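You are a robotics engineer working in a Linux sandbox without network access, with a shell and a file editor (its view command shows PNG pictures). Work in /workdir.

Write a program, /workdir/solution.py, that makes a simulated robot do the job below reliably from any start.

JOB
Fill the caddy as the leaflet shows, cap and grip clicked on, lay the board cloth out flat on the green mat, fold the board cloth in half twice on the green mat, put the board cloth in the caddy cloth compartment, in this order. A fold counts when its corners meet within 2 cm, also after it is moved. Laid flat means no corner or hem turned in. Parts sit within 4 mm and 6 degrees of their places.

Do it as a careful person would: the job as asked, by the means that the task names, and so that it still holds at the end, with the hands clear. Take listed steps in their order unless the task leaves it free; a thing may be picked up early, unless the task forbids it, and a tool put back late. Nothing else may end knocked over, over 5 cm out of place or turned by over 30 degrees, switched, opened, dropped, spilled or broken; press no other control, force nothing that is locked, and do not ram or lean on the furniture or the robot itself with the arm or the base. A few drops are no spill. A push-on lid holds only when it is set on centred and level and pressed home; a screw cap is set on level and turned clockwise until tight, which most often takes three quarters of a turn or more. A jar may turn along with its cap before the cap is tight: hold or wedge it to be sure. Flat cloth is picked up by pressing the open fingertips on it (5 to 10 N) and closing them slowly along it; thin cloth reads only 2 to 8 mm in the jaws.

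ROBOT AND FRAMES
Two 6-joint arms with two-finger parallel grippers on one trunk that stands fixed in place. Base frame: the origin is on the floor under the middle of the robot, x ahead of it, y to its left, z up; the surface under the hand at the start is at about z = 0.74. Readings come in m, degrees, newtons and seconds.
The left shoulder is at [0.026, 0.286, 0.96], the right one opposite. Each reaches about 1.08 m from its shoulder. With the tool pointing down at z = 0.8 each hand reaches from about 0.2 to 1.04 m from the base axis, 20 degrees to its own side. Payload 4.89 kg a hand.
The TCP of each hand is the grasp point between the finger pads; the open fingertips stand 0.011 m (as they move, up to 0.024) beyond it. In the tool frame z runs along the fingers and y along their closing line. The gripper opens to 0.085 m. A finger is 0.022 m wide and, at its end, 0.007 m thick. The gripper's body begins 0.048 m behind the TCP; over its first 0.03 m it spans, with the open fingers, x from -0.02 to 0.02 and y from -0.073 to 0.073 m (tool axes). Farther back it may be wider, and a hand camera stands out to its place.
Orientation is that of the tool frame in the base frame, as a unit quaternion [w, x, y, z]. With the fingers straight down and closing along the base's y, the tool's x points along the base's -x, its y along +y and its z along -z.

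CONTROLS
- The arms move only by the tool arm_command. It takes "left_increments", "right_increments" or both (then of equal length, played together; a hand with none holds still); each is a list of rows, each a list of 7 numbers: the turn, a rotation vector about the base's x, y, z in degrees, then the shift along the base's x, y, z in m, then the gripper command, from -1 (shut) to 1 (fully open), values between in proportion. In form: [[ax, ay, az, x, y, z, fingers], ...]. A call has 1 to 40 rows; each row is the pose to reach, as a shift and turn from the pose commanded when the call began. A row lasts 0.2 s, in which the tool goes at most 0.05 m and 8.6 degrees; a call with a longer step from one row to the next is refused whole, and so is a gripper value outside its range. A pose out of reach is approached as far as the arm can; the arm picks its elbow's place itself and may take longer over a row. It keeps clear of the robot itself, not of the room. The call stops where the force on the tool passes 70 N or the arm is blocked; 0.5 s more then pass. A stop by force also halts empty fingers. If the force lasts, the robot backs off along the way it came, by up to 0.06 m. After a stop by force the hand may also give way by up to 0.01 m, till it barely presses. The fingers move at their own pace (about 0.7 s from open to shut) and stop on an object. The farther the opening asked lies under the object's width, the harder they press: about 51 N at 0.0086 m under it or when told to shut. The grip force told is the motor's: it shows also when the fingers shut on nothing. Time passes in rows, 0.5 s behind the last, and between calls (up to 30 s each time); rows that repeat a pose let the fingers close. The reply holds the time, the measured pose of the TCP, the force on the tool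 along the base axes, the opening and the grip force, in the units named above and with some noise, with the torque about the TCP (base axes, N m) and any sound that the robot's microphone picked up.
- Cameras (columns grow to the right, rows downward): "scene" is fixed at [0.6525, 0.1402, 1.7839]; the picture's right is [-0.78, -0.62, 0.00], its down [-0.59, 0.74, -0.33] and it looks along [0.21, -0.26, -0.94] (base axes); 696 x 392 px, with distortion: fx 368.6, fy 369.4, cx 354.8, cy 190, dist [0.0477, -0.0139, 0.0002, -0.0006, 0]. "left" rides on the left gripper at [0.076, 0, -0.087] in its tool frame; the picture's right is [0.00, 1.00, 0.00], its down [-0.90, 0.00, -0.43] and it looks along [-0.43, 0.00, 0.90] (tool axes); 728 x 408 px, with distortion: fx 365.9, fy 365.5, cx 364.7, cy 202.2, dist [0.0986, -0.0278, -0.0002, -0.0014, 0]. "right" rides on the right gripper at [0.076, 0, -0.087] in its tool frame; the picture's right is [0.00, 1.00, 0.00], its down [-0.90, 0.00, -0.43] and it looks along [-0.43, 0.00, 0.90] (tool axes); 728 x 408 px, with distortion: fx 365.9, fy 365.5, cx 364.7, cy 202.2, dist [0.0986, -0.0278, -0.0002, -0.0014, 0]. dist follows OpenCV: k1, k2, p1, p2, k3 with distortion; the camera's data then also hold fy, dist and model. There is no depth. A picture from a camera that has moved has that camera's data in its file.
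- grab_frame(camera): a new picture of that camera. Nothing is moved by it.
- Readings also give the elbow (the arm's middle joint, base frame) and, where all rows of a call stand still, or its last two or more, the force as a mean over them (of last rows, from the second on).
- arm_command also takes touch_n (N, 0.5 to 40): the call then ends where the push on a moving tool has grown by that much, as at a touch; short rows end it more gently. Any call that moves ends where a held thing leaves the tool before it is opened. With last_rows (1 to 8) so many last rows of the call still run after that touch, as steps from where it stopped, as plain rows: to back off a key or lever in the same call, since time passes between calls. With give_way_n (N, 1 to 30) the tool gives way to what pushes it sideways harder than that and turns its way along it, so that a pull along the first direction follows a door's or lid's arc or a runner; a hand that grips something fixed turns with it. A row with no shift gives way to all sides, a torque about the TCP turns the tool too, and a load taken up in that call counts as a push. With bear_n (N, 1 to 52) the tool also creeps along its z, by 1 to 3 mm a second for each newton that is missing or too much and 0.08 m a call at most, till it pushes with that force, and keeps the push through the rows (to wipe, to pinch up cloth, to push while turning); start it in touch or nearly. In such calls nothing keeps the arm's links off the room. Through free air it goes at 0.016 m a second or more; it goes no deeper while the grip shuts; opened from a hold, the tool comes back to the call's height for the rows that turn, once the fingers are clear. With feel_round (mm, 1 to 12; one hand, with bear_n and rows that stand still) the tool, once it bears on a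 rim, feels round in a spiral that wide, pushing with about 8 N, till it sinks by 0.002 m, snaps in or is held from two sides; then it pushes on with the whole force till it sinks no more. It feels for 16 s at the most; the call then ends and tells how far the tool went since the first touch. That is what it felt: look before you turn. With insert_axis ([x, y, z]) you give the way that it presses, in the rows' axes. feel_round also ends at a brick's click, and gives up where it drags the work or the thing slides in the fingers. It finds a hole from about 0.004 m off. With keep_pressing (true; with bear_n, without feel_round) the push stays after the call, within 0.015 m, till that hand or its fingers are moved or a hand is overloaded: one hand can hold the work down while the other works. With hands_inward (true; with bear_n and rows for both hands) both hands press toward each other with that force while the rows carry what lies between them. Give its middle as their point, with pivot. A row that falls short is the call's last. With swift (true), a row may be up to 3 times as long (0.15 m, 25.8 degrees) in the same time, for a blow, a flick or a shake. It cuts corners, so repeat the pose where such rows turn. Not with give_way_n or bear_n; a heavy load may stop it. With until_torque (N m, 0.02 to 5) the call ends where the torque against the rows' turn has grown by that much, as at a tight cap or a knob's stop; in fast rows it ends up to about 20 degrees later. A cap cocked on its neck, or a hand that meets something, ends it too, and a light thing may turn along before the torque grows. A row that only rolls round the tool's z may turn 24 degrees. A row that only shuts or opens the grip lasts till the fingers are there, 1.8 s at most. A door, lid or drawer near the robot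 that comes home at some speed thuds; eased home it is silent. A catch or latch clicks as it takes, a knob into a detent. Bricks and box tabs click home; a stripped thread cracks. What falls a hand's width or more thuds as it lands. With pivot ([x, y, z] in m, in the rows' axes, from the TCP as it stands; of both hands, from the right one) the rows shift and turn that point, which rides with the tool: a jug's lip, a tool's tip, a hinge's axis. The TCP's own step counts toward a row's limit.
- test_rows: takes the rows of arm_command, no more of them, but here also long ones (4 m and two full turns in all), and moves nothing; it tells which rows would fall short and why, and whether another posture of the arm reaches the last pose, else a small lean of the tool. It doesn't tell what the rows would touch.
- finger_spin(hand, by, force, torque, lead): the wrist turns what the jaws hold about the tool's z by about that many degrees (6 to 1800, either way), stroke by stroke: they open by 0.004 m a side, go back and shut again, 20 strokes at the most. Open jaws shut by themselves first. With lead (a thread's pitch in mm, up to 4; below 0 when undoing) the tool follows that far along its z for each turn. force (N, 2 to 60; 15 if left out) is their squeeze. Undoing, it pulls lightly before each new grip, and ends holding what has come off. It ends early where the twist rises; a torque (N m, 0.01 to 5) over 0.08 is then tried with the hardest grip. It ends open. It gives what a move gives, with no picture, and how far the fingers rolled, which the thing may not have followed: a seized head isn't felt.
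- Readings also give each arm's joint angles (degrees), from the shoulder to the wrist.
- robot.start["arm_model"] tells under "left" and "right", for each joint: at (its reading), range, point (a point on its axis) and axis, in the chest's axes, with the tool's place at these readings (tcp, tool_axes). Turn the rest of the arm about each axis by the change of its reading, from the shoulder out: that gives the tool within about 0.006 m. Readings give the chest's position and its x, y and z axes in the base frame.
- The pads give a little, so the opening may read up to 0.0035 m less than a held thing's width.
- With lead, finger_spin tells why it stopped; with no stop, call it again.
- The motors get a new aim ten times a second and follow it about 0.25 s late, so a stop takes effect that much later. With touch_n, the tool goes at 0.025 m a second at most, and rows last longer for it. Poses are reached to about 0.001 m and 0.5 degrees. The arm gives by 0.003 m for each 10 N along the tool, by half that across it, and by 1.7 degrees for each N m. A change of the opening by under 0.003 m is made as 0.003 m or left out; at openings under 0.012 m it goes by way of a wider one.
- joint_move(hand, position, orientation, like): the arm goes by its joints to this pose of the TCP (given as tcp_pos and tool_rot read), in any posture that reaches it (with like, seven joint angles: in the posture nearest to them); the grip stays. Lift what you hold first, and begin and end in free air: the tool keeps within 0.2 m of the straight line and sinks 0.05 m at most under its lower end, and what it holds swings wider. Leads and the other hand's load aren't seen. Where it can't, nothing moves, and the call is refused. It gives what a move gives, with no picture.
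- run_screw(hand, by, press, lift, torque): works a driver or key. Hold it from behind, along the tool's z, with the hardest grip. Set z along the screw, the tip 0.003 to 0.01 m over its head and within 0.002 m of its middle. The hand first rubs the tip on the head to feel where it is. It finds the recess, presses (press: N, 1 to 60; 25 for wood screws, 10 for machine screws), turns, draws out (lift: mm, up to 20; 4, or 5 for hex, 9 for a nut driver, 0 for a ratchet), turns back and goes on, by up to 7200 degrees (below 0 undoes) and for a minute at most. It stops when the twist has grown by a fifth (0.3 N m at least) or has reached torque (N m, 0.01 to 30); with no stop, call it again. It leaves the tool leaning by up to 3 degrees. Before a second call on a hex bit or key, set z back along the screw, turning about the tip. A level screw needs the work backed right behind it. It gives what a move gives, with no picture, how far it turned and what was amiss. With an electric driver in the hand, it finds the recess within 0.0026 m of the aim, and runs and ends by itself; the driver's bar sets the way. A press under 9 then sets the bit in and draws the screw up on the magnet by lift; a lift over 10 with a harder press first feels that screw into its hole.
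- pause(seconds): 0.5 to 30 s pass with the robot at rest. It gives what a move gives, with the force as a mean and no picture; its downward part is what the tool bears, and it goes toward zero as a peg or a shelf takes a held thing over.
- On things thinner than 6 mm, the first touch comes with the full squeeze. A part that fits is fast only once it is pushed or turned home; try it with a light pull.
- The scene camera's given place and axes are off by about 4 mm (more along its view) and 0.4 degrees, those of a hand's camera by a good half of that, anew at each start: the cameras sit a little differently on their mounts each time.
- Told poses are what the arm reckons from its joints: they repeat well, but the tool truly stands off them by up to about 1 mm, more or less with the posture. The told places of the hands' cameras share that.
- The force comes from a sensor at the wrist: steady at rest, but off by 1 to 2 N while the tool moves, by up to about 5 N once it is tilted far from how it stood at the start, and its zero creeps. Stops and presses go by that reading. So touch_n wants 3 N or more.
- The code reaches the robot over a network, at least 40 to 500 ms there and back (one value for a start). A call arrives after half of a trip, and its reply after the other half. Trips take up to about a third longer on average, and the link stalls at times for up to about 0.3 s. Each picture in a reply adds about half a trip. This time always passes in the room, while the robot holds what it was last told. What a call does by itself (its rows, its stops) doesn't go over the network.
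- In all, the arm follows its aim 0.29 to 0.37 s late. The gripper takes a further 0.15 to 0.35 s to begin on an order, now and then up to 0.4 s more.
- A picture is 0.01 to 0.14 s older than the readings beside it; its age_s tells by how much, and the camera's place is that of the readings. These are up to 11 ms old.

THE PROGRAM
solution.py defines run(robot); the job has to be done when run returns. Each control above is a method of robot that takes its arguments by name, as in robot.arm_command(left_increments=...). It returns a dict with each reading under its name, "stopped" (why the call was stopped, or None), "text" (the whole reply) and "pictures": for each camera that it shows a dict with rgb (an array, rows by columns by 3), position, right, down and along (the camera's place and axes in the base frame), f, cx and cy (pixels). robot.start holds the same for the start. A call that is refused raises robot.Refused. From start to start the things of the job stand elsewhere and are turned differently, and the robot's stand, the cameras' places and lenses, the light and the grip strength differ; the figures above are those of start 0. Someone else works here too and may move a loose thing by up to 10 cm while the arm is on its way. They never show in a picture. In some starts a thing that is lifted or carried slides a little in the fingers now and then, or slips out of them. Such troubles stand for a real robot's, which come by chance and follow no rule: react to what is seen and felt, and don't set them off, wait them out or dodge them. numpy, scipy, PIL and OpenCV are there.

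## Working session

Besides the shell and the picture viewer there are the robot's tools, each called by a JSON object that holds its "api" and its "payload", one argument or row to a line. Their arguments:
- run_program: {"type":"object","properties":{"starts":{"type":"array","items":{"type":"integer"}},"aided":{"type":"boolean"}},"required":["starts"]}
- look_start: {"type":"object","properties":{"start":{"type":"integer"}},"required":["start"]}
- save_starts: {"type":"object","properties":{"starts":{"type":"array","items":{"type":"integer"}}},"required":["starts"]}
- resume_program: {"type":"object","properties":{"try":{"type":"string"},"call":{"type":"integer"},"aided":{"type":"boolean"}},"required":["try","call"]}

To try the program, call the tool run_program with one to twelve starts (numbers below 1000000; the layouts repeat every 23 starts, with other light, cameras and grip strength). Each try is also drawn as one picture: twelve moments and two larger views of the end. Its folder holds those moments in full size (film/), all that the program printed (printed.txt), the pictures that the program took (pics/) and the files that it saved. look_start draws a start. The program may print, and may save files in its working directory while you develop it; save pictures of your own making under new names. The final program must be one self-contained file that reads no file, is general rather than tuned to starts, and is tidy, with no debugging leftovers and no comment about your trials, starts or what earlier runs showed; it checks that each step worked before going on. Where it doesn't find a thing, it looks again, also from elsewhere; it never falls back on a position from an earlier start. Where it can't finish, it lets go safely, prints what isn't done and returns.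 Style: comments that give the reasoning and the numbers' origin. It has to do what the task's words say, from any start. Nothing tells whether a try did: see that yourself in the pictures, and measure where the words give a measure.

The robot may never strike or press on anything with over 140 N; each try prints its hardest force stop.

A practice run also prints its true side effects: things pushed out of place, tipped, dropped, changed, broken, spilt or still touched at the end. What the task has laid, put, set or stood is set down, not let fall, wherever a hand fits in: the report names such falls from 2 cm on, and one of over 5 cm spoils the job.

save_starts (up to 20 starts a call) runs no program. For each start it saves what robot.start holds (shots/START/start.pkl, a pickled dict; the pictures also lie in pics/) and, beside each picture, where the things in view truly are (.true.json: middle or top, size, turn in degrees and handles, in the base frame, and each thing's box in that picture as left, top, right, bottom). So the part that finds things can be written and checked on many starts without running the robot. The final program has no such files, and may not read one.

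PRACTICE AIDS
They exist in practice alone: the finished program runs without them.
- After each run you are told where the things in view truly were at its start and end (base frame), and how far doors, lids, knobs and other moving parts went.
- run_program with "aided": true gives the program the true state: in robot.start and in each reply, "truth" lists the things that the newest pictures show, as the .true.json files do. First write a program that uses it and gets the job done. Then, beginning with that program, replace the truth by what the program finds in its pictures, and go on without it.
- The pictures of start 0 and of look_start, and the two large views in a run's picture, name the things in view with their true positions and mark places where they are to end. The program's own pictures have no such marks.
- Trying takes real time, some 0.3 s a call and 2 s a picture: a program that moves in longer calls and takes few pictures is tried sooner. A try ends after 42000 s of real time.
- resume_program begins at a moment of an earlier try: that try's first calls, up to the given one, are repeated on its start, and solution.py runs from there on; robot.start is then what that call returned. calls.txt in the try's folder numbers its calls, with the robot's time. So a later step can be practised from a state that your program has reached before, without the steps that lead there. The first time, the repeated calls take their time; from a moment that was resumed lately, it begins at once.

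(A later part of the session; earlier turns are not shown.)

```bash
cd /workdir; ls runs | tail -15; f=$(ls -d runs/085*57*); grep -n -A28 "^FOLD1" $f/log.txt | cut -c1-260 | head -90
```

```text
082_start36
083_start36
084_start23
085_start46
085_start47
085_start49
085_start50
085_start51
085_start52
085_start55
085_start57
085_start58
085_start60
085_start61
085_start64
323:FOLD1 [0.004 0.007]
324-  pic v082_left 754.2000
325-  line 0.0155 0.2400 0.017985284
326-  strip [0.8375 0.1114] 0.0000
327-TRUE held 754 [[0.834, -0.038, 0.746], [0.833, 0.259, 0.746], [0.827, 0.26, 0.743], [0.834, -0.035, 0.743]] open 0.5200 top 0.7560 pairs [4, 7, 294, 295, 297, 298]
328-  pic v083_left 756.4000
329-  line 0.0165 0.2800 0.018167138
330-  strip [0.8355 0.1113] 0.0000
331-TRUE held 756 [[0.833, -0.036, 0.745], [0.831, 0.258, 0.746], [0.827, 0.26, 0.743], [0.833, -0.035, 0.743]] open 0.5000 top 0.7490 pairs [2, 5, 293, 294, 295, 296]
332-  pic v084_left 758.6000
333-  line 0.0230 0.3600 0.016966283
334-  strip [0.831  0.1113] 0.0000
335-TRUE held 759 [[0.832, -0.034, 0.745], [0.829, 0.256, 0.747], [0.826, 0.258, 0.743], [0.832, -0.033, 0.743]] open 0.5200 top 0.7520 pairs [2, 5, 289, 290, 291, 292]
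336-  pic v085_left 760.9000
337-  line 0.0205 0.1600 0.01397264
338-  strip [0.8245 0.1112] 0.0000
339-TRUE held 761 [[0.829, -0.031, 0.745], [0.826, 0.253, 0.747], [0.824, 0.255, 0.743], [0.83, -0.031, 0.743]] open 0.4900 top 0.7550 pairs [2, 5, 284, 284, 286, 286]
340-SPOILT
341-  pic v086_left 785.8000
342-TRUE look 786 [[0.828, -0.03, 0.745], [0.825, 0.252, 0.746], [0.823, 0.255, 0.743], [0.829, -0.03, 0.743]] open 0.4900 top 0.7580 pairs [2, 5, 282, 282, 285, 285]
343-  seen area 0.0421 quad [[0.681, -0.041], [0.677, 0.256], [0.821, 0.256], [0.826, -0.03]] sides [297 144 286 146] missing [4 2 3 2]
344-hem 0.6 [[0.824, 0.251], [0.827, -0.028]] [True, True]
345-HANG 0.2445
346-  pinched [('left', [0.796, 0.2335, 0.7461], 0.0024), ('right', [0.7997, -0.0098, 0.7459], 0.0019)]
347-  stretched 0.2613 8.7900 [0.0024, 0.0019]
348-  pic v087_scene 813.5000
349-TRUE hanging 814 [[0.812, -0.04, 1.067], [0.818, 0.253, 1.063], [0.794, 0.262, 0.827], [0.785, -0.027, 0.821]] open 0.0700 top 1.0830 pairs [237, 248, 289, 293, 372, 386]
350-  pic v088_scene 822.4000
351-  lying 0.0626
--
372:FOLD1 [0.004 0.004]
373-  pic v095_left 924.6000
374-  line 0.0240 0.3200 0.023213625
375-  strip [0.8375 0.1106] 0.0000
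376-TRUE held 925 [[0.829, -0.039, 0.743], [0.835, 0.256, 0.743], [0.832, 0.259, 0.744], [0.832, -0.037, 0.743]] open 0.5200 top 0.7550 pairs [4, 4, 293, 295, 296, 298]
377-  pic v096_left 926.8000
378-  line 0.0215 0.2800 0.017611504
379-  strip [0.8345 0.1106] 0.0000
380-TRUE held 927 [[0.828, -0.038, 0.743], [0.835, 0.256, 0.743], [0.831, 0.257, 0.744], [0.83, -0.035, 0.744]] open 0.5000 top 0.7490 pairs [4, 4, 291, 292, 294, 295]
381-  pic v097_left 929.0000
382-  line 0.0105 0.2400 0.020680845
383-  strip [0.829  0.1106] 0.0000
384-TRUE held 929 [[0.827, -0.036, 0.743], [0.833, 0.253, 0.743], [0.829, 0.254, 0.745], [0.828, -0.032, 0.744]] open 0.5200 top 0.7540 pairs [4, 5, 285, 286, 289, 290]
385-  pic v098_left 931.2000
386-  line 0.0110 0.2400 0.04720992
387-  strip [0.8245 0.1106] 0.0000
388-TRUE held 931 [[0.826, -0.033, 0.743], [0.83, 0.251, 0.743], [0.827, 0.252, 0.745], [0.827, -0.03, 0.744]] open 0.5000 top 0.7580 pairs [3, 4, 281, 282, 284, 285]
389-SPOILT
390-  pic v099_left 956.3000
391-TRUE look 956 [[0.825, -0.032, 0.743], [0.829, 0.25, 0.743], [0.825, 0.252, 0.745], [0.826, -0.029, 0.744]] open 0.4900 top 0.7600 pairs [3, 5, 279, 281, 282, 284]
392-  seen area 0.0419 quad [[0.678, -0.038], [0.68, 0.259], [0.824, 0.252], [0.822, -0.034]] sides [296 144 286 144] missing [4 3 2 4]
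393-hem 0.8 [[0.827, 0.248], [0.822, -0.03]] [True, True]
394-HANG 0.2448
395-  pinched [('left', [0.7988, 0.2315, 0.746], 0.0024), ('right', [0.7971, -0.0124, 0.7457], 0.0024)]
396-  stretched 0.2629 8.0850 [0.0024, 0.0024]
397-  pic v100_scene 985.0000
398-TRUE hanging 985 [[0.8, -0.033, 0.819], [0.795, 0.254, 0.819], [0.811, 0.261, 1.06], [0.811, -0.037, 1.056]] open 0.0600 top 1.0840 pairs [237, 242, 287, 298, 376, 380]
399-  pic v101_scene 993.8000
400-  lying 0.0637
--
421:FOLD1 [0.003 0.005]
422-  pic v108_left 1091.9000
423-  line 0.0180 0.1200 0.02114588
424-  strip [0.8371 0.1102] 0.0000
425-TRUE held 1092 [[0.832, -0.038, 0.744], [0.832, 0.257, 0.743], [0.827, 0.259, 0.743], [0.835, -0.037, 0.743]] open 0.5100 top 0.7570 pairs [3, 5, 294, 295, 296, 297]
426-  pic v109_left 1094.1000
427-  line 0.0165 0.1200 0.019029021
428-  strip [0.8356 0.1102] 0.0000
429-TRUE held 1094 [[0.831, -0.036, 0.745], [0.83, 0.255, 0.744], [0.827, 0.259, 0.743], [0.835, -0.037, 0.743]] open 0.5000 top 0.7490 pairs [5, 5, 291, 292, 295, 296]
430-  pic v110_left 1096.3000
431-  line 0.0105 0.2800 0.022584617
432-  strip [0.8301 0.1101] 0.0000
433-TRUE held 1096 [[0.83, -0.033, 0.745], [0.828, 0.252, 0.744], [0.826, 0.256, 0.743], [0.833, -0.034, 0.743]] open 0.5100 top 0.7520 pairs [4, 5, 285, 286, 289, 290]
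434-  pic v111_left 1098.5000
435-  line 0.0195 0.0400 0.017070413
436-  strip [0.8251 0.1101] 0.0000
437-TRUE held 1098 [[0.828, -0.031, 0.745], [0.826, 0.25, 0.744], [0.824, 0.254, 0.743], [0.832, -0.032, 0.743]] open 0.5000 top 0.7550 pairs [5, 5, 281, 282, 285, 286]
438-SPOILT
439-  pic v112_left 1123.4000
440-TRUE look 1123 [[0.827, -0.03, 0.745], [0.824, 0.249, 0.744], [0.823, 0.253, 0.743], [0.831, -0.031, 0.743]] open 0.5000 top 0.7580 pairs [4, 5, 279, 280, 283, 284]
441-  seen area 0.0420 quad [[0.681, -0.041], [0.677, 0.255], [0.821, 0.254], [0.826, -0.032]] sides [296 144 285 146] missing [3 2 2 2]
442-hem 0.6 [[0.822, 0.25], [0.828, -0.028]] [True, True]
443-HANG 0.2433
444-  pinched [('left', [0.7959, 0.2324, 0.7461], 0.0024), ('right', [0.7993, -0.0104, 0.7456], 0.0024)]
445-  stretched 0.2609 8.5350 [0.0024, 0.0024]
446-  pic v113_scene 1151.7000
447-TRUE hanging 1152 [[0.813, -0.042, 1.061], [0.821, 0.25, 1.066], [0.801, 0.259, 0.825], [0.788, -0.031, 0.819]] open 0.0700 top 1.0830 pairs [242, 244, 290, 292, 376, 383]
448-  pic v114_scene 1160.6000
449-  lying 0.0636
--
```

```bash
cd /workdir; sed -n 335,375p src/f_cloth.py; grep -n "def pinch_lower_hem" -A75 dev/src_080/f_cloth.py
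```

```text
        self.touch(grips, BITE, over=0.035)
        self.pinch(HANDS)
        width = norm(self.fingertips(LEFT) - self.fingertips(RIGHT))
        self.carry({hand: (arms.pos(hand) + 0.06 * UP, None) for hand in HANDS}, step=0.015, hold=1)
        self.carry(Pair.abreast(width - 0.015, 90, 15).poses(0.8, max(self.y, 0.06), 1.07, 15), step=0.03, hold=3)
        width = self.stretch()
        pair, y = Pair.abreast(width, 90, 15), max(self.y, width / 2 - 0.11)    # the right hand keeps off the caddy
        self.truth('hanging', 'scene')  #DBG
        self.carry(pair.ways([(0.98, y, 1.05, 45)]), step=0.03, hold=3, ease=True)
        self.carry(pair.ways([(0.93, y, 0.98, 45), (0.82, y, 0.86, 45), (0.67, y, 0.775, 40)]), step=0.025, hold=1)
        # Only a sheet that lies open, or did so before, has weight enough on the table to stay there.
        plan = Plan([0.7, y - 0.25], [1.05, y + 0.25], 0.003)
        area = plan.votes([self.eyes.snap('scene')], 'orange', MAT_Z).sum() * plan.cell ** 2
        dbg('  lying %.4f' % area)  #DBG
        if area > 0.055 or (self.seen.area > 0.062 and 0.22 < width < 0.28):
            self.carry(pair.ways([(TABLE_EDGE - 0.04, y, 0.75, 45)]), step=0.025, hold=1)
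        self.let_go(0.03, self.along_fingers())

    def draw_onto_mat(self):
        """Press lightly on its far corners, and draw it along until the near hem is on the mat.

        Leaning fingers press with their rear edge, which takes the cloth along; flat tips slide on it.
        Then they glide on over the corners' tips, which may have curled up.
        """
        arms, seen, spots, shifts = self.arms, self.seen, {}, {}
        for hand, corner in ((LEFT, FAR_LEFT), (RIGHT, FAR_RIGHT)):
            start, end = seen.inside(corner, 0.026), np.array([0.938, self.y - SIDE[hand] * (seen.sides[2] / 2 - 0.025)])
            R = self.orientation(hand, [start, end + [FINGER + 0.022, 0]], SIDE[hand] * np.array([15, 0]), range(30, 46, 3), 0)
            spots[hand], shifts[hand] = (start + [FINGER, 0], R), at(end - start, 0)
        self.touch(spots, 0)
        arms.go({hand: (arms.pos(hand) + shifts[hand], None) for hand in HANDS},
                step=0.008, hold=2, bear_n=4, insert_axis=DOWN)
        self.truth('drawn', 'scene')  #DBG
        arms.go({hand: [(arms.pos(hand) + [out, -SIDE[hand] * out, up], None)
                        for out, up in ((0, 0.004), (0, 0.004), (0.02, 0.004), (0.02, 0))] for hand in HANDS}, step=0.006, hold=2)
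        self.truth('ironed', 'scene')  #DBG
        arms.go({hand: [(arms.pos(hand) + 0.03 * UP, None), (arms.pos(hand) + [-0.05, 0, 0.15], None)] for hand in HANDS})

    def on_mat(self):
        return self.eyes.on_mat(np.c_[self.seen.quad, np.full(4, MAT_Z)], 0).all()

419:    def pinch_lower_hem(self, hem, out):
420-        """Fingers that press on two layers pinch only the upper one. Where that is in the way, it is pushed back."""
421-        arms, R = self.arms, tool(bearing(-out), -3)
422-        arms.gap[LEFT] = BITE
423-        arms.travel(LEFT, hovering(hem, R, BITE))
424-        for aim in (0.017, 0.02, 0.024, 0.028, None):   # it springs back by about half
425-            arms.move(LEFT, (arms.pos(LEFT) + 0.012 * UP, None), tips(at(hem + 0.003 * out, MAT_Z + 0.013), R, BITE), hold=2)
426-            hem, strip = bared_strip(self.eyes.snap(LEFT), hem, out)
427-            dbg('  strip', hem, strip)  #DBG
428-            if strip > 0.0078:
429-                xy = hem + (FINGER - min(strip - 0.002, 0.009)) * out
430-                arms.move(LEFT, tips(at(xy, MAT_Z + 0.01), R, BITE))
431-                arms.move(LEFT, tips(at(xy, TABLE - 0.005), R, BITE), touch_n=4)
432-                try:
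433-                    return self.pinch([LEFT])
434-                except Spoilt:
435-                    arms.shift(LEFT, 0.012 * UP)
436-            if aim is None:
437-                raise Spoilt
438-            self.touch({LEFT: (hem - (strip + 0.014 - FINGER) * out, R)}, BITE, distance=0.025)
439-            arms.shift(LEFT, at(min(0.8 * strip - aim, -0.004) * out, 0), step=0.003, hold=1, bear_n=5, insert_axis=DOWN)
440-
441-    def fold_again(self):
442-        """Lift it by both ends of its short middle line, turn it, and lay it down."""
443-        arms, quad = self.arms, self.seen.quad
444-        middle = quad.mean(0)
445-        out = unit(quad[2:].mean(0) - quad[:2].mean(0))
446-        crease, R = self.seen.crossing(middle, -out), tool(bearing(out), 25)
447-        self.pinch_lower_hem(self.seen.crossing(middle, out), out)
448-        arms.gap[RIGHT] = 0.036
449-        # The right hand comes in low, because its wrist would meet the left one on the way down.
450-        arms.travel(RIGHT, hovering(crease - 0.05 * out - [0, 0.1], R, 0.036), hovering(crease - 0.02 * out, R, 0.036, 0.05))
451-        self.touch({RIGHT: (crease + 0.021 * out, R)}, 0.036, over=0.02, distance=0.035)
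452-        self.pinch([RIGHT])
453-        self.truth('pinched', LEFT)  #DBG
454-        ends = {hand: self.fingertips(hand) for hand in HANDS}
455-        middle, back = (ends[LEFT] + ends[RIGHT]) / 2, rz(-bearing(out))
456-        pair = Pair({hand: (back @ (ends[hand] - middle), back @ arms.rot(hand)) for hand in HANDS})
457-        # As far right as the mat and the caddy allow, since the right arm has the longer way.
458-        y = np.clip(self.eyes.things['caddy'].p[1] + 0.33, self.y - 0.07, self.y + 0.07)
459-        self.carry(pair.ways([(*middle[:2], 0.9, 0, bearing(out))]), step=0.02, hold=2)
460-        self.carry(pair.ways([(*(middle[:2] + t * ([0.88, y] - middle[:2])), 0.9, 15 * t, 90 * t)
461-                              for t in np.linspace(0, 1, 7)[1:]]), hold=2)
462-        self.truth('turned', 'scene')  #DBG
463-        self.carry(pair.ways([(x, y, z, tilt, 90) for x, z, tilt in [
464-            (0.9, 0.875, 20), (0.885, 0.865, 20), (0.84, 0.856, 20), (0.79, 0.82, 30), (0.745, 0.777, 40),
465-            (0.715, 0.76, 45)]]), step=0.015, hold=1)
466-        self.truth('laid', 'scene')  #DBG
467-        self.let_go(0.025, {hand: 0.04 * unit([-1, 0, 1]) for hand in HANDS})
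468-        self.even_up([0.77, y], MAT_Z, 'FOLD2')
469-
470-    def even_up(self, target, floor, tag):
471-        """Make sure that the four corners meet; if the top layer has slid, stroke it back."""
472-        arms, R = self.arms, tool(0, 15)
473-        hand = self.look(target, 0.3, floor + 0.004)
474-        dbg(tag, np.round(self.truth(tag) or [], 3)[-1:], '%.0f' % self.arms.last['time'], loud=True)  #DBG
475-        if self.seen.area > 0.0245 or (abs(self.seen.sides - 0.148) > 0.02).any():
476-            raise Spoilt
477-        near = self.seen.quad[FAR_LEFT]
478-        for strokes_left in (3, 2, 1, 0):
479-            # From beyond the corner the camera looks into the gaps between the layers.
480-            pictures = [self.eyes.look(hand, at(near + beyond, TABLE), 135, 0.3) for beyond in (0.03, 0.12)]
481-            top, lower = stack_corners(pictures, near, floor)
482-            dbg('VIEW', _N[0] - 1, hand, floor, near); d = self.truth('even')  #DBG
483-            dbg('EVEN est %.0f' % (1000 * norm(top - lower)), ((top - lower) * 1000).round(), 'true %.0f' % (1000 * d[-1]) if d else '', loud=True)  #DBG
484-            # The bottom corner is hidden a little inside the others, so the top one belongs there too.
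485-            shift = (lower - top)[:2] - [0.002, 0.005]
486-            if norm(top - lower) < 0.017 and (norm(shift) < 0.007 or not strokes_left):
487-                return
488-            if not strokes_left or norm(shift) > 0.05:
489-                raise Spoilt
490-            spot = top[:2] - [0.012 - FINGER, 0.014]
491-            arms.travel(hand, hovering(spot, R, OPEN, 0.2))
492-            self.touch({hand: (spot, R)}, 0, over=0.025)
493-            arms.shift(hand, at(shift, 0), step=0.004, hold=2, bear_n=4, insert_axis=DOWN)
494-            arms.travel(hand, (arms.pos(hand) + 0.03 * UP, None), hovering(spot, R, 0, 0.2))
```

```bash
cd /workdir; cat dev/layers.py; python3 dev/layers.py 085
```

```text
import sys,glob,re,ast,numpy as np
np.set_printoptions(linewidth=200)
for d in sorted(glob.glob('/workdir/runs/%s_start*'%sys.argv[1])):
    last=None; order=None; strips=[]
    try: L=open(d+'/log.txt').read().split('\n')
    except FileNotFoundError: continue
    for l in L:
        if l.startswith('  strip'): strips.append(round(1000*float(l.split()[-1])))
        if l.startswith(('PICK','  scooped','  faces','LOST','SPOILT')): print(' {'+' '.join(l.split('[array')[0].split()[l.startswith('PICK'):])+'}',end='')
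        m=re.match(r'TRUE (\w+) (\d+) (\[\[.*\]\]) open',l)
        if m:
            C=np.array(ast.literal_eval(m[3])); tag=m[1]
            if tag=='look': last=C
            if order is not None and tag in ('fold1','scooped','layA','layB','layC','layD','turned','FOLD2','fold2','edge','over','inlaid','STOWED','stowed'):
                D=C[order]
                if tag=='fold1': print(d[-11:],m[2],'\n   fold1 upper-lower L',((D[0]-D[1])*1000).round().astype(int),'R',((D[3]-D[2])*1000).round().astype(int), 'flat z',z)
                else: print('   %-7s'%tag,' '.join('%4d%4d%4d |'%tuple(q) for q in ((D-D.mean(0))*1000).round().astype(int)),'max %d'%(1000*max(np.linalg.norm(a-b) for a in C for b in C)), strips if tag=='turned' else '')
        if l.startswith('FLAT') and last is not None:
            c=last-last.mean(0); f=lambda sx,sy:int(np.argmax(c[:,0]*sx+c[:,1]*sy))
            order=[f(1,1),f(-1,1),f(-1,-1),f(1,-1)]; strips=[]; z=((last[order,2]-0.742)*1000).round().astype(int)
085_start46 637 
   fold1 upper-lower L [-3  0  2] R [1 0 2] flat z [1 1 3 1]
   turned     9  58  14 |  -30 -82 -13 |  -28 -32 -13 |   48  55  12 | max 159 [4, 0, 5, 8]
   FOLD2     15  55  -1 |  -18 -80  -1 |  -12 -29  -1 |   16  55   1 | max 139 
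 {SPOILT}085_start46 948 
   fold1 upper-lower L [-3  6  1] R [6 6 1] flat z [1 1 1 1]
 {SPOILT}085_start46 1096 
   fold1 upper-lower L [ 23 -12   6] R [ -5 -13   2] flat z [8 1 1 2]
 {SPOILT}085_start46 1227 
   fold1 upper-lower L [-1  0  2] R [0 1 2] flat z [1 1 1 1]
 {SPOILT}085_start46 1383 
   fold1 upper-lower L [ 30 -14   6] R [ -2 -15   1] flat z [7 1 1 3]
 {SPOILT}085_start46 1500 
   fold1 upper-lower L [2 3 2] R [5 4 0] flat z [1 1 1 1]
 {SPOILT}085_start47 840 
   fold1 upper-lower L [-3  6  6] R [5 7 1] flat z [ 2 10  1  1]
 {SPOILT}085_start47 1006 
   fold1 upper-lower L [ 52 -20  -3] R [ -3 -21   1] flat z [1 1 2 2]
 {SPOILT}085_start47 1160 
   fold1 upper-lower L [-14  12   3] R [7 9 2] flat z [2 5 2 2]
 {SPOILT}085_start47 1448 
   fold1 upper-lower L [ 1 -2  1] R [-2 -3  0] flat z [1 1 1 1]
 {SPOILT}085_start49 642 
   fold1 upper-lower L [-2  2  1] R [-1  0  2] flat z [1 1 1 1]
   turned    39  55   9 |  -38 -45 -12 |  -35 -55 -12 |   34  43  15 | max 134 [0, 32]
   FOLD2     17  57   0 |  -14 -53   1 |  -15 -65   0 |   12  60   0 | max 126 
 {SPOILT}085_start49 1201 
   fold1 upper-lower L [0 5 3] R [-1  3  7] flat z [2 1 2 8]
 {SPOILT}085_start50 883 
   fold1 upper-lower L [-2  6  0] R [ 4  8 10] flat z [1 1 3 9]
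   turned   -15  -6  -2 |  -15   4  -2 |    8   9   0 |   23  -7   4 | max 40 [0, 4, 8]
   FOLD2     -2  -3  -6 |    1   2  -5 |    2   8  -1 |    0  -7  10 | max 18 
   FOLD2     -1  -5  -5 |    2   0  -4 |    3   6  -2 |   -2   0  10 | max 15 
 {mode wide} {scooped [0.0045, 0.0035]}   scooped   -1  -6  -4 |    3  -1  -3 |    3   5  -2 |   -6   3  10 | max 17 
   edge       3  -7  -4 |    3  -2  -3 |    2   4  -1 |   -8   4   9 | max 20 
 {faces [0.0045, 0.0032]}   over      -9  -2  -4 |   -7  -3  -3 |    4   1  -2 |   13   3  10 | max 26 
   layB      -2  -3  -4 |    0  -3  -3 |    3   3  -2 |   -3   2   9 | max 13 
   layC      -1  -2  -4 |    1  -3  -3 |    4   3  -2 |   -3   3   8 | max 13 
   layD     -38  -3  -3 |   -5  -4  -3 |   25   3  -3 |   20   4   9 | max 63 
   layA     -22  -4  -3 |    7  -2  -3 |   11   2  -3 |    4   4   9 | max 33 
   STOWED   -22  -4  -3 |    7  -2  -3 |   11   2  -3 |    4   4  10 | max 33 
085_start51 639 
   fold1 upper-lower L [1 0 8] R [-2 -1  3] flat z [9 2 1 2]
 {SPOILT}085_start51 802 
   fold1 upper-lower L [-2  1  1] R [5 0 1] flat z [1 1 1 2]
 {SPOILT}085_start51 964 
   fold1 upper-lower L [ 1 -5  6] R [-15  -9   1] flat z [6 1 2 1]
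   turned   -18   1   5 |   -7  -4  -5 |    4   7  -3 |   22  -5   2 | max 40 [6, 6, 6]
   FOLD2     -1  -4  -4 |    4  -4  -1 |    0  10   0 |   -2  -1   4 | max 14 
   FOLD2     -1  -4  -3 |    3  -3  -1 |    0   9   0 |   -2  -2   4 | max 13 
 {mode wide} {scooped [0.0021, 0.0076]}   scooped    2  -5  -2 |    7  -5   0 |    4   5   0 |  -13   7   3 | max 23 
   edge       6  -6  -3 |    8  -6  -1 |    6   1   1 |  -22  12   3 | max 35 
 {faces [0.0032, 0.0032]}   over      -9 -10 -11 |   -2  -7  -9 |   -1  -1  -7 |   10  17  26 | max 49 
   layB       5  -9  -4 |    9  -8  -1 |    8  -1   3 |  -21  18   0 | max 39 
   layC       5 -13  -2 |    8  -6   1 |    9  -3   4 |  -21  20  -1 | max 42 
   layD       5 -11  -3 |    8  -6   0 |    8  -4   3 |  -21  20  -1 | max 40 
   layA      -9 -21  -9 |   12  -2   3 |   12  -1   9 |  -14  24  -5 | max 45 
   STOWED    -9 -21  -9 |   12  -2   3 |   12  -1   9 |  -14  24  -5 | max 45 
 {SPOILT}085_start52 586 
   fold1 upper-lower L [ 4 -4  0] R [-3 -3 10] flat z [1 1 2 5]
 {SPOILT} {LOST [0.0, 0.002] stopped in row 4 (left hand): the held thing left the tool; the commanded pose is now the measured one}085_start55 839 
   fold1 upper-lower L [-3  4  8] R [8 5 2] flat z [7 3 1 2]
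 {SPOILT}085_start55 1012 
   fold1 upper-lower L [ 6 -9  0] R [-2 -8  0] flat z [1 2 1 1]
 {SPOILT}085_start55 1283 
   fold1 upper-lower L [ 3 -5  0] R [-1 -4  1] flat z [1 2 1 1]
 {SPOILT}085_start55 1457 
   fold1 upper-lower L [-2  4  0] R [6 1 2] flat z [1 4 1 2]
   turned   -21  -8  -2 |   -5   6  -1 |   12   9   3 |   16  -7   2 | max 37 [0, 4, 8]
   FOLD2     -3  -3  -3 |    0   3  -3 |   -1   8  -1 |    2  -8   6 | max 17 
   FOLD2     -1  -9  -2 |    1   0  -2 |   -3  11  -2 |    2  -3   5 | max 20 
   FOLD2      0 -11  -1 |    2  -2  -1 |   -2  10  -1 |    0   4   4 | max 21 
 {SPOILT}085_start57 739 
   fold1 upper-lower L [ 6 -1  3] R [ 0 -3  3] flat z [4 1 9 1]
 {SPOILT}085_start57 909 
   fold1 upper-lower L [-3  2  1] R [3 2 0] flat z [1 1 1 1]
 {SPOILT}085_start57 1076 
   fold1 upper-lower L [ 5 -2  0] R [-3 -1  1] flat z [1 1 5 1]
 {SPOILT}085_start57 1244 
   fold1 upper-lower L [-3  2  1] R [5 2 0] flat z [1 2 1 1]
 {SPOILT}085_start57 1417 
   fold1 upper-lower L [4 0 1] R [-1 -2  1] flat z [1 1 6 4]
 {SPOILT}085_start58 553 
   fold1 upper-lower L [-4  3  8] R [2 4 1] flat z [8 1 1 1]
   turned   -35 -16   2 |   -6   8  -3 |   20  11   0 |   23  -4   0 | max 61 [0, 6, 6, 8]
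   FOLD2     -2  -8  -1 |    1   4  -1 |    0   9   0 |    1  -6   4 | max 17 
   FOLD2      0 -13  -1 |    2   0  -1 |   -1  13  -1 |    1  -1   3 | max 26 
   FOLD2      0 -16  -1 |    2  -2  -1 |   -1  11  -1 |   -2   6   1 | max 27 
 {SPOILT}085_start58 950 
   fold1 upper-lower L [-3  3  7] R [3 4 3] flat z [8 1 1 3]
 {SPOILT}085_start58 1113 
   fold1 upper-lower L [ 4 -2  1] R [ 0 -4  2] flat z [2 1 1 2]
 {SPOILT}085_start58 1272 
   fold1 upper-lower L [-2  8  2] R [12  3  0] flat z [1 1 1 1]
 {SPOILT}085_start58 1422 
   fold1 upper-lower L [1 1 2] R [-1  1  2] flat z [2 1 1 1]
 {SPOILT} {LOST [0.0] None}085_start60 595 
   fold1 upper-lower L [-1  3  2] R [-2  3  8] flat z [1 1 1 8]
 {SPOILT}085_start60 799 
   fold1 upper-lower L [-3  2  1] R [4 0 4] flat z [1 1 1 3]
 {SPOILT}085_start60 1010 
   fold1 upper-lower L [-2  1  1] R [2 2 3] flat z [1 1 1 1]
 {SPOILT}085_start60 1300 
   fold1 upper-lower L [ 6 -5  5] R [-2 -3  2] flat z [7 1 1 2]
 {SPOILT}085_start61 699 
   fold1 upper-lower L [ 5 -1  2] R [-1 -2  4] flat z [3 1 1 1]
 {SPOILT}085_start61 855 
   fold1 upper-lower L [-3  1  1] R [2 3 5] flat z [1 1 1 4]
 {SPOILT}085_start61 1014 
   fold1 upper-lower L [ 6 -2  3] R [ 0 -5  1] flat z [3 1 1 1]
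 {SPOILT}085_start61 1168 
   fold1 upper-lower L [-18   9  -2] R [3 5 3] flat z [1 1 1 3]
   turned   -17 -15  -7 |   -4   6  -5 |   10   3   1 |   12   8  12 | max 41 [8]
   FOLD2      4 -18  -1 |    4   1  -1 |    1   6  -1 |   -8  12   2 | max 32 
   FOLD2      2 -18  -1 |    2   1  -1 |    0   6  -1 |   -2  11   2 | max 29 
 {mode one} {scooped [0.0035]}   scooped    2 -18  -1 |    2   1  -1 |    0   6  -1 |   -2  10   3 | max 28 
   edge       3  -9  -2 |    2  -1  -2 |    0   2  -1 |   -4   6   4 | max 17 
 {faces [0.0047, 0.002]}   over      -5  21 -23 |   -9   0   3 |    4 -11   5 |    8  -9  16 | max 50 
   layD       6  25  -6 |  -20   7   0 |   12 -17   2 |    2 -14   4 | max 43 
   layB       6  28  -8 |   -2   4  -6 |    3 -18   8 |   -6 -13   7 | max 49 
   layA       7  22   2 |  -15  10  -8 |    9 -17   2 |   -1 -15   5 | max 40 
   layC       9  25   9 |  -16   8  -7 |    9 -18  -1 |   -1 -15  -2 | max 44 
   STOWED     8  25   9 |  -17   8  -7 |    9 -18  -1 |   -1 -16  -1 | max 44 
 {SPOILT}085_start64 1522 
   fold1 upper-lower L [13 17 -2] R [2 3 1] flat z [1 1 1 1]
 {SPOILT}
```

```bash
cd /workdir; python3 dev/layers.py 080 | cut -c1-150; 
```

```text
 {short 0.0110}080_start14 984 
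   fold1 upper-lower L [1 0 2] R [2 2 5] flat z [ 1  1  1 12]
   turned   -18  -6  -4 |   -7   7  -5 |   10  -2  -3 |   17   2  10 | max 38 [0, 12]
   FOLD2     -1  -2  -9 |    3   5  -7 |    1  -1   6 |   -4  -2   9 | max 18 
 {mode wide} {inside 0.0260} {scooped [0.006, 0.0044]}   scooped   -4   4  -8 |    3   8  -7 |    3  -5   6 |    0  -8   8 | max 22 
 {drift 0.0120}   edge      -5   8  -8 |    3  13  -5 |    3 -11   6 |   -2 -12   8 | max 28 
 {faces [0.0, 0.0]} {LOST [0.0, 0.0] None} {SPOILT} {short 0.0040}080_start20 729 
   fold1 upper-lower L [ 2 -3  1] R [-1 -2  1] flat z [1 1 1 1]
   turned    -7 -19  -1 |    1  -5   0 |    0  16   0 |    4   9   2 | max 35 [0, 8]
   FOLD2     -1 -18  -1 |   -3 -14   0 |    1  19  -1 |    1  14   1 | max 37 
 {SPOILT} {short 0.0040}080_start20 1074 
   fold1 upper-lower L [ 1  7 10] R [ 4 12  9] flat z [ 4 14  1  3]
   turned   -24  -5  -2 |  -11   4  -2 |    8  12  -3 |   27 -11   6 | max 51 [0, 12]
   FOLD2     -2  -4 -11 |    1  -2  -1 |    3  12   1 |   -2  -6  11 | max 22 
 {mode wide} {inside 0.0310} {scooped [0.0036, 0.0063]}   scooped   -5 -12  -2 |    5  -3  -2 |    5   9  -2 |   -5   7   7 | max 23 
 {drift 0.0120}   edge      -2 -10  -3 |    7  -5  -3 |    6   6  -3 |  -11   9   9 | max 25 
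 {faces [0.0033, 0.0]} {LOST [0.0033, 0.0] None} {SPOILT} {short 0.0110}080_start23 858 
   fold1 upper-lower L [-2  3  2] R [-2  6 11] flat z [ 1  1  1 15]
   turned   -22  -9  -3 |   -4   6  -4 |    9  14   2 |   19 -10   6 | max 41 [0, 10]
   FOLD2      0 -10  -7 |    2   3  -7 |    1  11   0 |   -3  -5  13 | max 22 
 {mode mid} {inside 0.0260} {scooped [0.0043, 0.0043]}   scooped   -5 -11  -5 |    2   2  -5 |    4   7   0 |   -2   1  12 | max 21 
 {drift 0.0120}   edge      -3 -10  -5 |    4   3  -5 |    3   6   1 |   -4   1  10 | max 18 
 {faces [0.0017, 0.0]} {LOST [0.0017, 0.0] None} {SPOILT} {short 0.0040}080_start23 1358 
   fold1 upper-lower L [ -5 -11  15] R [ 11 -11  -2] flat z [19  1  1  1]
   turned   -31  -9  -1 |   -9   2 -10 |   20   2   8 |   22   4   4 | max 54 [3, 13]
   FOLD2     -1  -6  -8 |    4  -3  -7 |   -2   5   6 |   -1   3   7 | max 17 
 {mode wide} {inside 0.0260} {scooped [0.0065, 0.0079]}   scooped   -4   1  -3 |    5  -2  -2 |    2   0   3 |   -1   2   3 | max 9 
 {drift -0.0150}   edge      -1   2  -5 |    4   2  -3 |    0  -4   4 |   -2  -1   4 | max 10 
 {faces [0.0041, 0.0031]}   over     -16  -4   0 |   -5   1  -7 |   13   0   1 |   10   3   5 | max 29 
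   STOWED   -24 -24  -3 |    9   9  -5 |   10   7   4 |    7   9   3 | max 46 
 {short 0.0040}080_start24 700 
   fold1 upper-lower L [  4 -10   0] R [-18 -11   2] flat z [1 2 3 1]
   turned   -23   2   5 |    4  -1  -8 |    5   9   2 |   12 -10   1 | max 37 [6, 16]
   FOLD2     -6   1  -4 |    3   2   0 |    0   6   0 |    1 -10   3 | max 16 
 {mode wide} {inside 0.0260} {scooped [0.0063, 0.0063]}   scooped   -4  -3  -3 |    4  -1   0 |    0   6  -1 |    1  -3   3 | max 10 
 {drift 0.0120}   edge      -6  -3  -3 |    3   2  -1 |    1   4   0 |    1  -4   3 | max 10 
 {faces [0.0036, 0.0026]}   over      -9  -4   0 |    1   1  -4 |    1   4  -2 |    6   0   7 | max 17 
   STOWED    -4  -4  -3 |   -1   3  -1 |    2   2   1 |    2   0   4 | max 10 
 {short 0.0110}080_start25 761 
   fold1 upper-lower L [ 2 -3  2] R [-1 -2  6] flat z [ 2  1  2 10]
   turned   -16 -10  -1 |   -4   9  -3 |    4   5   0 |   14  -5   5 | max 31 [0, 12]
   FOLD2     -1  -5  -8 |   -1  10  -6 |    0   2   5 |    1  -7  10 | max 23 
 {mode one} {inside 0.0310} {scooped [0.0032]}   scooped   -1  -8  -5 |    2   5  -3 |    4   2   1 |   -5   1   5 | max 14 
 {drift -0.0150}   edge       4  -7  -5 |    5   3  -2 |    5  -2   6 |  -15   6   3 | max 24 
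 {faces [0.0039, 0.0032]}   over     -11 -14 -13 |   -2   1  -6 |    1   0  -3 |   11  12  23 | max 49 
   STOWED     5 -13  -5 |    4   2  -3 |    5  -1   5 |  -16  12   4 | max 33 
 {SPOILT} {LOST [0.0024, 0.0] stopped in row 4 (right hand): the held thing left the tool; the commanded pose is now the measured one} {short 0.0110}0
   fold1 upper-lower L [-7 -4 19] R [-3 -1  2] flat z [19  1  9  1]
 {SPOILT} {short 0.0040}080_start27 1079 
   fold1 upper-lower L [-2  3  2] R [4 3 0] flat z [7 1 1 1]
   turned    -9   2  -2 |   -8  11  -2 |    8  -4   2 |   10 -10   2 | max 27 [0, 10]
   FOLD2     -8   7  -3 |    4   4  -3 |    2  -4   4 |    3  -7   4 | max 18 
 {mode one} {inside 0.0260} {scooped [0.0032]}   scooped   -9   7  -3 |    4   4  -3 |    2  -4   3 |    1  -7   4 | max 17 
 {drift 0.0120}   edge      -9   6  -3 |    6   4  -3 |    5  -4   3 |   -2  -6   5 | max 17 
 {faces [0.0028, 0.0028]}   over      -6   6   3 |   -5   4  -6 |    4  -6  -4 |    6  -4   6 | max 17 
   STOWED    -8   6  -5 |   -8   2 -11 |    8  -3   7 |    6  -5   8 | max 24 
 {short 0.0110}080_start31 604 
   fold1 upper-lower L [0 4 1] R [1 1 2] flat z [1 1 1 2]
   turned   -14  -6  -2 |  -13   1  -3 |   15   6   0 |   13  -1   5 | max 31 [0, 8]
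   FOLD2     -1  -6  -3 |    1  -2  -1 |    2   6   1 |   -2   1   3 | max 13 
 {mode wide} {inside 0.0260} {scooped [0.0035, 0.0049]}   scooped    0  -6  -3 |    3  -2  -1 |    3   5   0 |   -8   4   2 | max 13 
 {drift 0.0120}   edge      -3  -5  -3 |    5  -4  -3 |    6   2   2 |   -7   6   3 | max 16 
 {faces [0.0035, 0.0049]}   over      -6  -1  -1 |   -5  -2  -2 |    6   1  -2 |    6   2   7 | max 14 
   STOWED    -6   0  -2 |    1  -2  -2 |    4   0  -1 |    0   1   6 | max 10 
 {LOST [0.002, 0.0] stopped in row 5 (right hand): the held thing left the tool; the commanded pose is now the measured one} {LOST [0.0] stopped in ro
   fold1 upper-lower L [ 3 -6  5] R [-1 -4  9] flat z [ 2  1 13  6]
   turned   -16  -6  -1 |  -11   8   0 |    1  -3  -1 |   25   0   3 | max 41 [0, 10]
   FOLD2     -1  -5  -4 |   -3   6  -4 |    3   2  -3 |    1  -3  11 | max 17 
 {mode mid} {inside 0.0310} {scooped [0.004, 0.0032]}   scooped   -3  -6  -3 |    0   3  -3 |    5  -1  -2 |   -4   4   7 | max 13 
 {drift 0.0120}   edge      -5  -2  -3 |    5   2  -3 |    6  -5  -1 |   -8   4   8 | max 18 
 {faces [0.0, 0.0024]} {LOST [0.0, 0.0024] None} {SPOILT} {short 0.0110}080_start36 587 
   fold1 upper-lower L [-3  0  7] R [-2  4 11] flat z [10  1  1 12]
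 {SPOILT} {short 0.0040}080_start36 719 
   fold1 upper-lower L [ 7 -4  0] R [-5 -4  0] flat z [1 1 1 4]
 {LOST [0.0, 0.002] None} {SPOILT} {LOST [0.002, 0.0] stopped in row 9 (right hand): the held thing left the tool; the commanded pose is now the measu
   fold1 upper-lower L [ 0 -3  2] R [-2 -4  1] flat z [1 3 6 5]
   turned   -10  -8   1 |   -1  11  -2 |   -2   2  -1 |   13  -6   1 | max 23 [4, 11]
   FOLD2     -1  -6  -2 |   -3   9  -1 |    2   3  -2 |    3  -7   4 | max 17 
 {mode one} {inside 0.0310} {scooped [0.0032]}   scooped   -1  -8  -2 |   -3   8  -1 |    4   2  -2 |   -2  -1   4 | max 16 
 {drift -0.0150}   edge       4  -6  -2 |    0   8  -2 |    4   0  -2 |   -8  -1   6 | max 15 
 {faces [0.0077, 0.0032]}   over      -8  -8  -5 |    3   5  -2 |    2  -1  -5 |    4   3  13 | max 24 
   STOWED    -4  -5  -2 |    6   5  -1 |    8  -1  -1 |  -12   1   3 | max 20 
 {LOST [0.0, 0.0067] stopped in row 5 (left hand): the held thing left the tool; the commanded pose is now the measured one} {LOST [0.002, 0.0008] Non
   fold1 upper-lower L [-3  4  0] R [1 7 4] flat z [2 1 1 9]
   turned   -23   6  -8 |   -7  19  -9 |   12  -8   8 |   18 -16   9 | max 49 [0, 8]
   FOLD2      0   5  -7 |    4  13  -6 |   -2  -7   5 |   -1 -12   9 | max 30 
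 {mode wide} {inside 0.0310} {scooped [0.0092, 0.0024]}   scooped   -1  -9  -5 |    5   9  -5 |    2  -1   2 |   -5   2   9 | max 18 
 {drift -0.0150}   edge       5  -7  -5 |    5   8  -5 |    3  -3   3 |  -12   2   7 | max 22 
 {faces [0.004, 0.0032]}   over     -14 -12  -8 |   -5   4 -10 |    3   1  -4 |   16   8  23 | max 47 
   STOWED     3 -11  -4 |    6   3  -4 |    5   2   5 |  -15   7   4 | max 26 
 {SPOILT} {short 0.0040}080_start41 1270 
   fold1 upper-lower L [-6  1 10] R [2 4 1] flat z [17  1  6  1]
   turned   -19 -12   0 |   -9   3  -4 |    5   7  -2 |   25   3   4 | max 46 [0, 8]
   FOLD2     -2  -4  -1 |    3  -2   0 |    1   5   0 |   -3   0   3 | max 9 
 {mode wide} {inside 0.0260} {scooped [0.006, 0.0032]}   scooped   -6  -1  -1 |    3   1  -1 |    4   4   0 |    0  -3   3 | max 11 
 {drift -0.0150}   edge       0  -4  -2 |    2   1  -1 |    2   5   1 |   -2  -3   3 | max 9 
 {faces [0.0048, 0.0036]}   over     -11  -3  -1 |   -6   2  -2 |    0   2  -3 |   16  -1   5 | max 27 
   STOWED    -9   1  -1 |    2   0  -1 |    5   2   0 |    1  -3   3 | max 14 
```

```bash
cd /workdir; for d in runs/085_*; do echo $d $(stat -c %y $d/printed.txt | cut -c12-19) $(tail -1 $d/calls.txt | cut -c1-60); done; cat src/z_dbg.py src/g_run.py src/t_cloth.py dev/b.sh; grep -n "MAT\b\|MAT_" src/b_things.py src/c_eyes.py | head -20
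```

```text
runs/085_start46 01:12:44 711 1537.7 s arm_command
runs/085_start47 01:15:49 678 1553.7 s arm_command
runs/085_start49 01:13:01 652 1550.0 s arm_command
runs/085_start50 01:01:58 447 1144.4 s arm_command
runs/085_start51 01:17:17 640 1547.4 s arm_command
runs/085_start52 01:13:12 670 1506.8 s arm_command
runs/085_start55 01:11:12 631 1625.7 s arm_command
runs/085_start57 01:11:38 641 1527.3 s arm_command
runs/085_start58 01:11:39 684 1517.8 s arm_command
runs/085_start60 01:12:29 678 1514.3 s arm_command
runs/085_start61 01:14:34 661 1507.0 s arm_command
runs/085_start64 01:17:36 714 1567.5 s arm_command
import pickle, os  #DBG
_LOG = []  #DBG
_N = [0]  #DBG
def dbg(*a, loud=False):  #DBG
    line = ' '.join(('%.4f' % x if isinstance(x, float) else str(x)) for x in a)  #DBG
    open('log.txt', 'a').write(line + '\n')  #DBG
    if loud: print(line)  #DBG
def keep(arms, pic, camera):  #DBG
    _N[0] += 1; name = 'v%03d_%s' % (_N[0], camera)  #DBG
    cv2.imwrite(name + '.png', pic['rgb'][:, :, ::-1])  #DBG
    pickle.dump(dict({k: v for k, v in pic.items() if k != 'rgb'}, truth=arms.truth, camera=camera, state={k: v for k, v in arms.last.items() if k.startswith(('left', 'right', 'time'))}), open(name + '.pkl', 'wb'))  #DBG
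    dbg('  pic', name, arms.last['time'])  #DBG
AGAIN, CAP = 650, 1500  #DBG
_RNG = np.random.default_rng(int.from_bytes(os.urandom(4), 'little'))  #DBG
def pick(name, *values):  #DBG
    v = values[_RNG.integers(len(values))]; dbg('PICK', name, v); return v  #DBG
# ---------------------------------------------------------------- the job

def run(robot):
    arms = Arms(robot)
    eyes = Eyes(arms)
    kit = Kit(arms, eyes)
    cloth = Cloth(arms, eyes, kit)
    steps = [('filling the caddy', kit, [eyes.survey, kit.fill]),
             ('spreading, folding and stowing the cloth', cloth, [kit.park_caddy, cloth.put_away])]
    for name, worker, actions in steps:
        try:
            for action in actions:
                action()
            dbg('DONE', name, '%.0f' % arms.last['time'], loud=True)  #DBG
            pickle.dump(dict(things=[(k, t.name, t.p, t.R, [(c.name, c.p, c.R, c.sunk) for c in t.contents]) for k, t in eyes.things.items()], mounts=eyes.mounts, mat=eyes.mat.p, fixed=eyes.fixed), open('eyes.pkl', 'wb'))  #DBG
        except (Trouble, robot.Refused) as trouble:
            print(f'Not done: {name}, because {trouble}.')
            break
    arms.go(PARK)
def run(robot):
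    arms = Arms(robot); eyes = Eyes(arms); kit = Kit(arms, eyes)
    try:
        arms.go(PARK, hold=1); eyes.find_mat(eyes.snap('scene'))
        t = [t for t in arms.truth if t['name'] == 'kit caddy'][0]
        eyes.things['caddy'] = Thing('caddy', at(t['centre'], TABLE + 0.001), rz(t['yaw']))
        try: kit.park_caddy()
        except Trouble: pass
        Cloth(arms, eyes, kit).put_away()
        print('DONE')
    except Trouble as e:
        print('TROUBLE', e)
    arms.go(PARK)
#!/bin/bash
/workdir/dev/build.sh a_base.py z_dbg.py b_things.py c_see.py c_eyes.py d_kit.py e_shape.py f_cloth.py "$@"
src/b_things.py:71:MAT_HALF, MAT_Z = np.array([0.183, 0.167]), TABLE + 0.002
src/b_things.py:139:            return [(grid(*np.outer(MAT_HALF, [-1, 1]), [0]), 'mat')]
src/c_eyes.py:132:        return (abs((p - self.mat.p) @ self.mat.R)[..., :2] < MAT_HALF + margin).all(-1)
src/c_eyes.py:219:            for patch in plan.patches(plan.votes([picture], 'mat', MAT_Z) > 0.5, 0.02, 0.01)[:1]:
src/c_eyes.py:222:                self.mat = fit(Thing('mat', at(corner - MAT_HALF, MAT_Z)), [picture], STANDING, reaches=(14, 8, 5, 3))
src/c_eyes.py:223:                dbg('first mat', self.mat.p, self.mat.yaw, self.mat.match, corner - MAT_HALF)  #DBG
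src/c_eyes.py:230:        plan = Plan(self.mat.p[:2] + [MAT_HALF[0] + 0.01, -0.7], [1.3, self.mat.p[1] + 0.4], 0.004)
```

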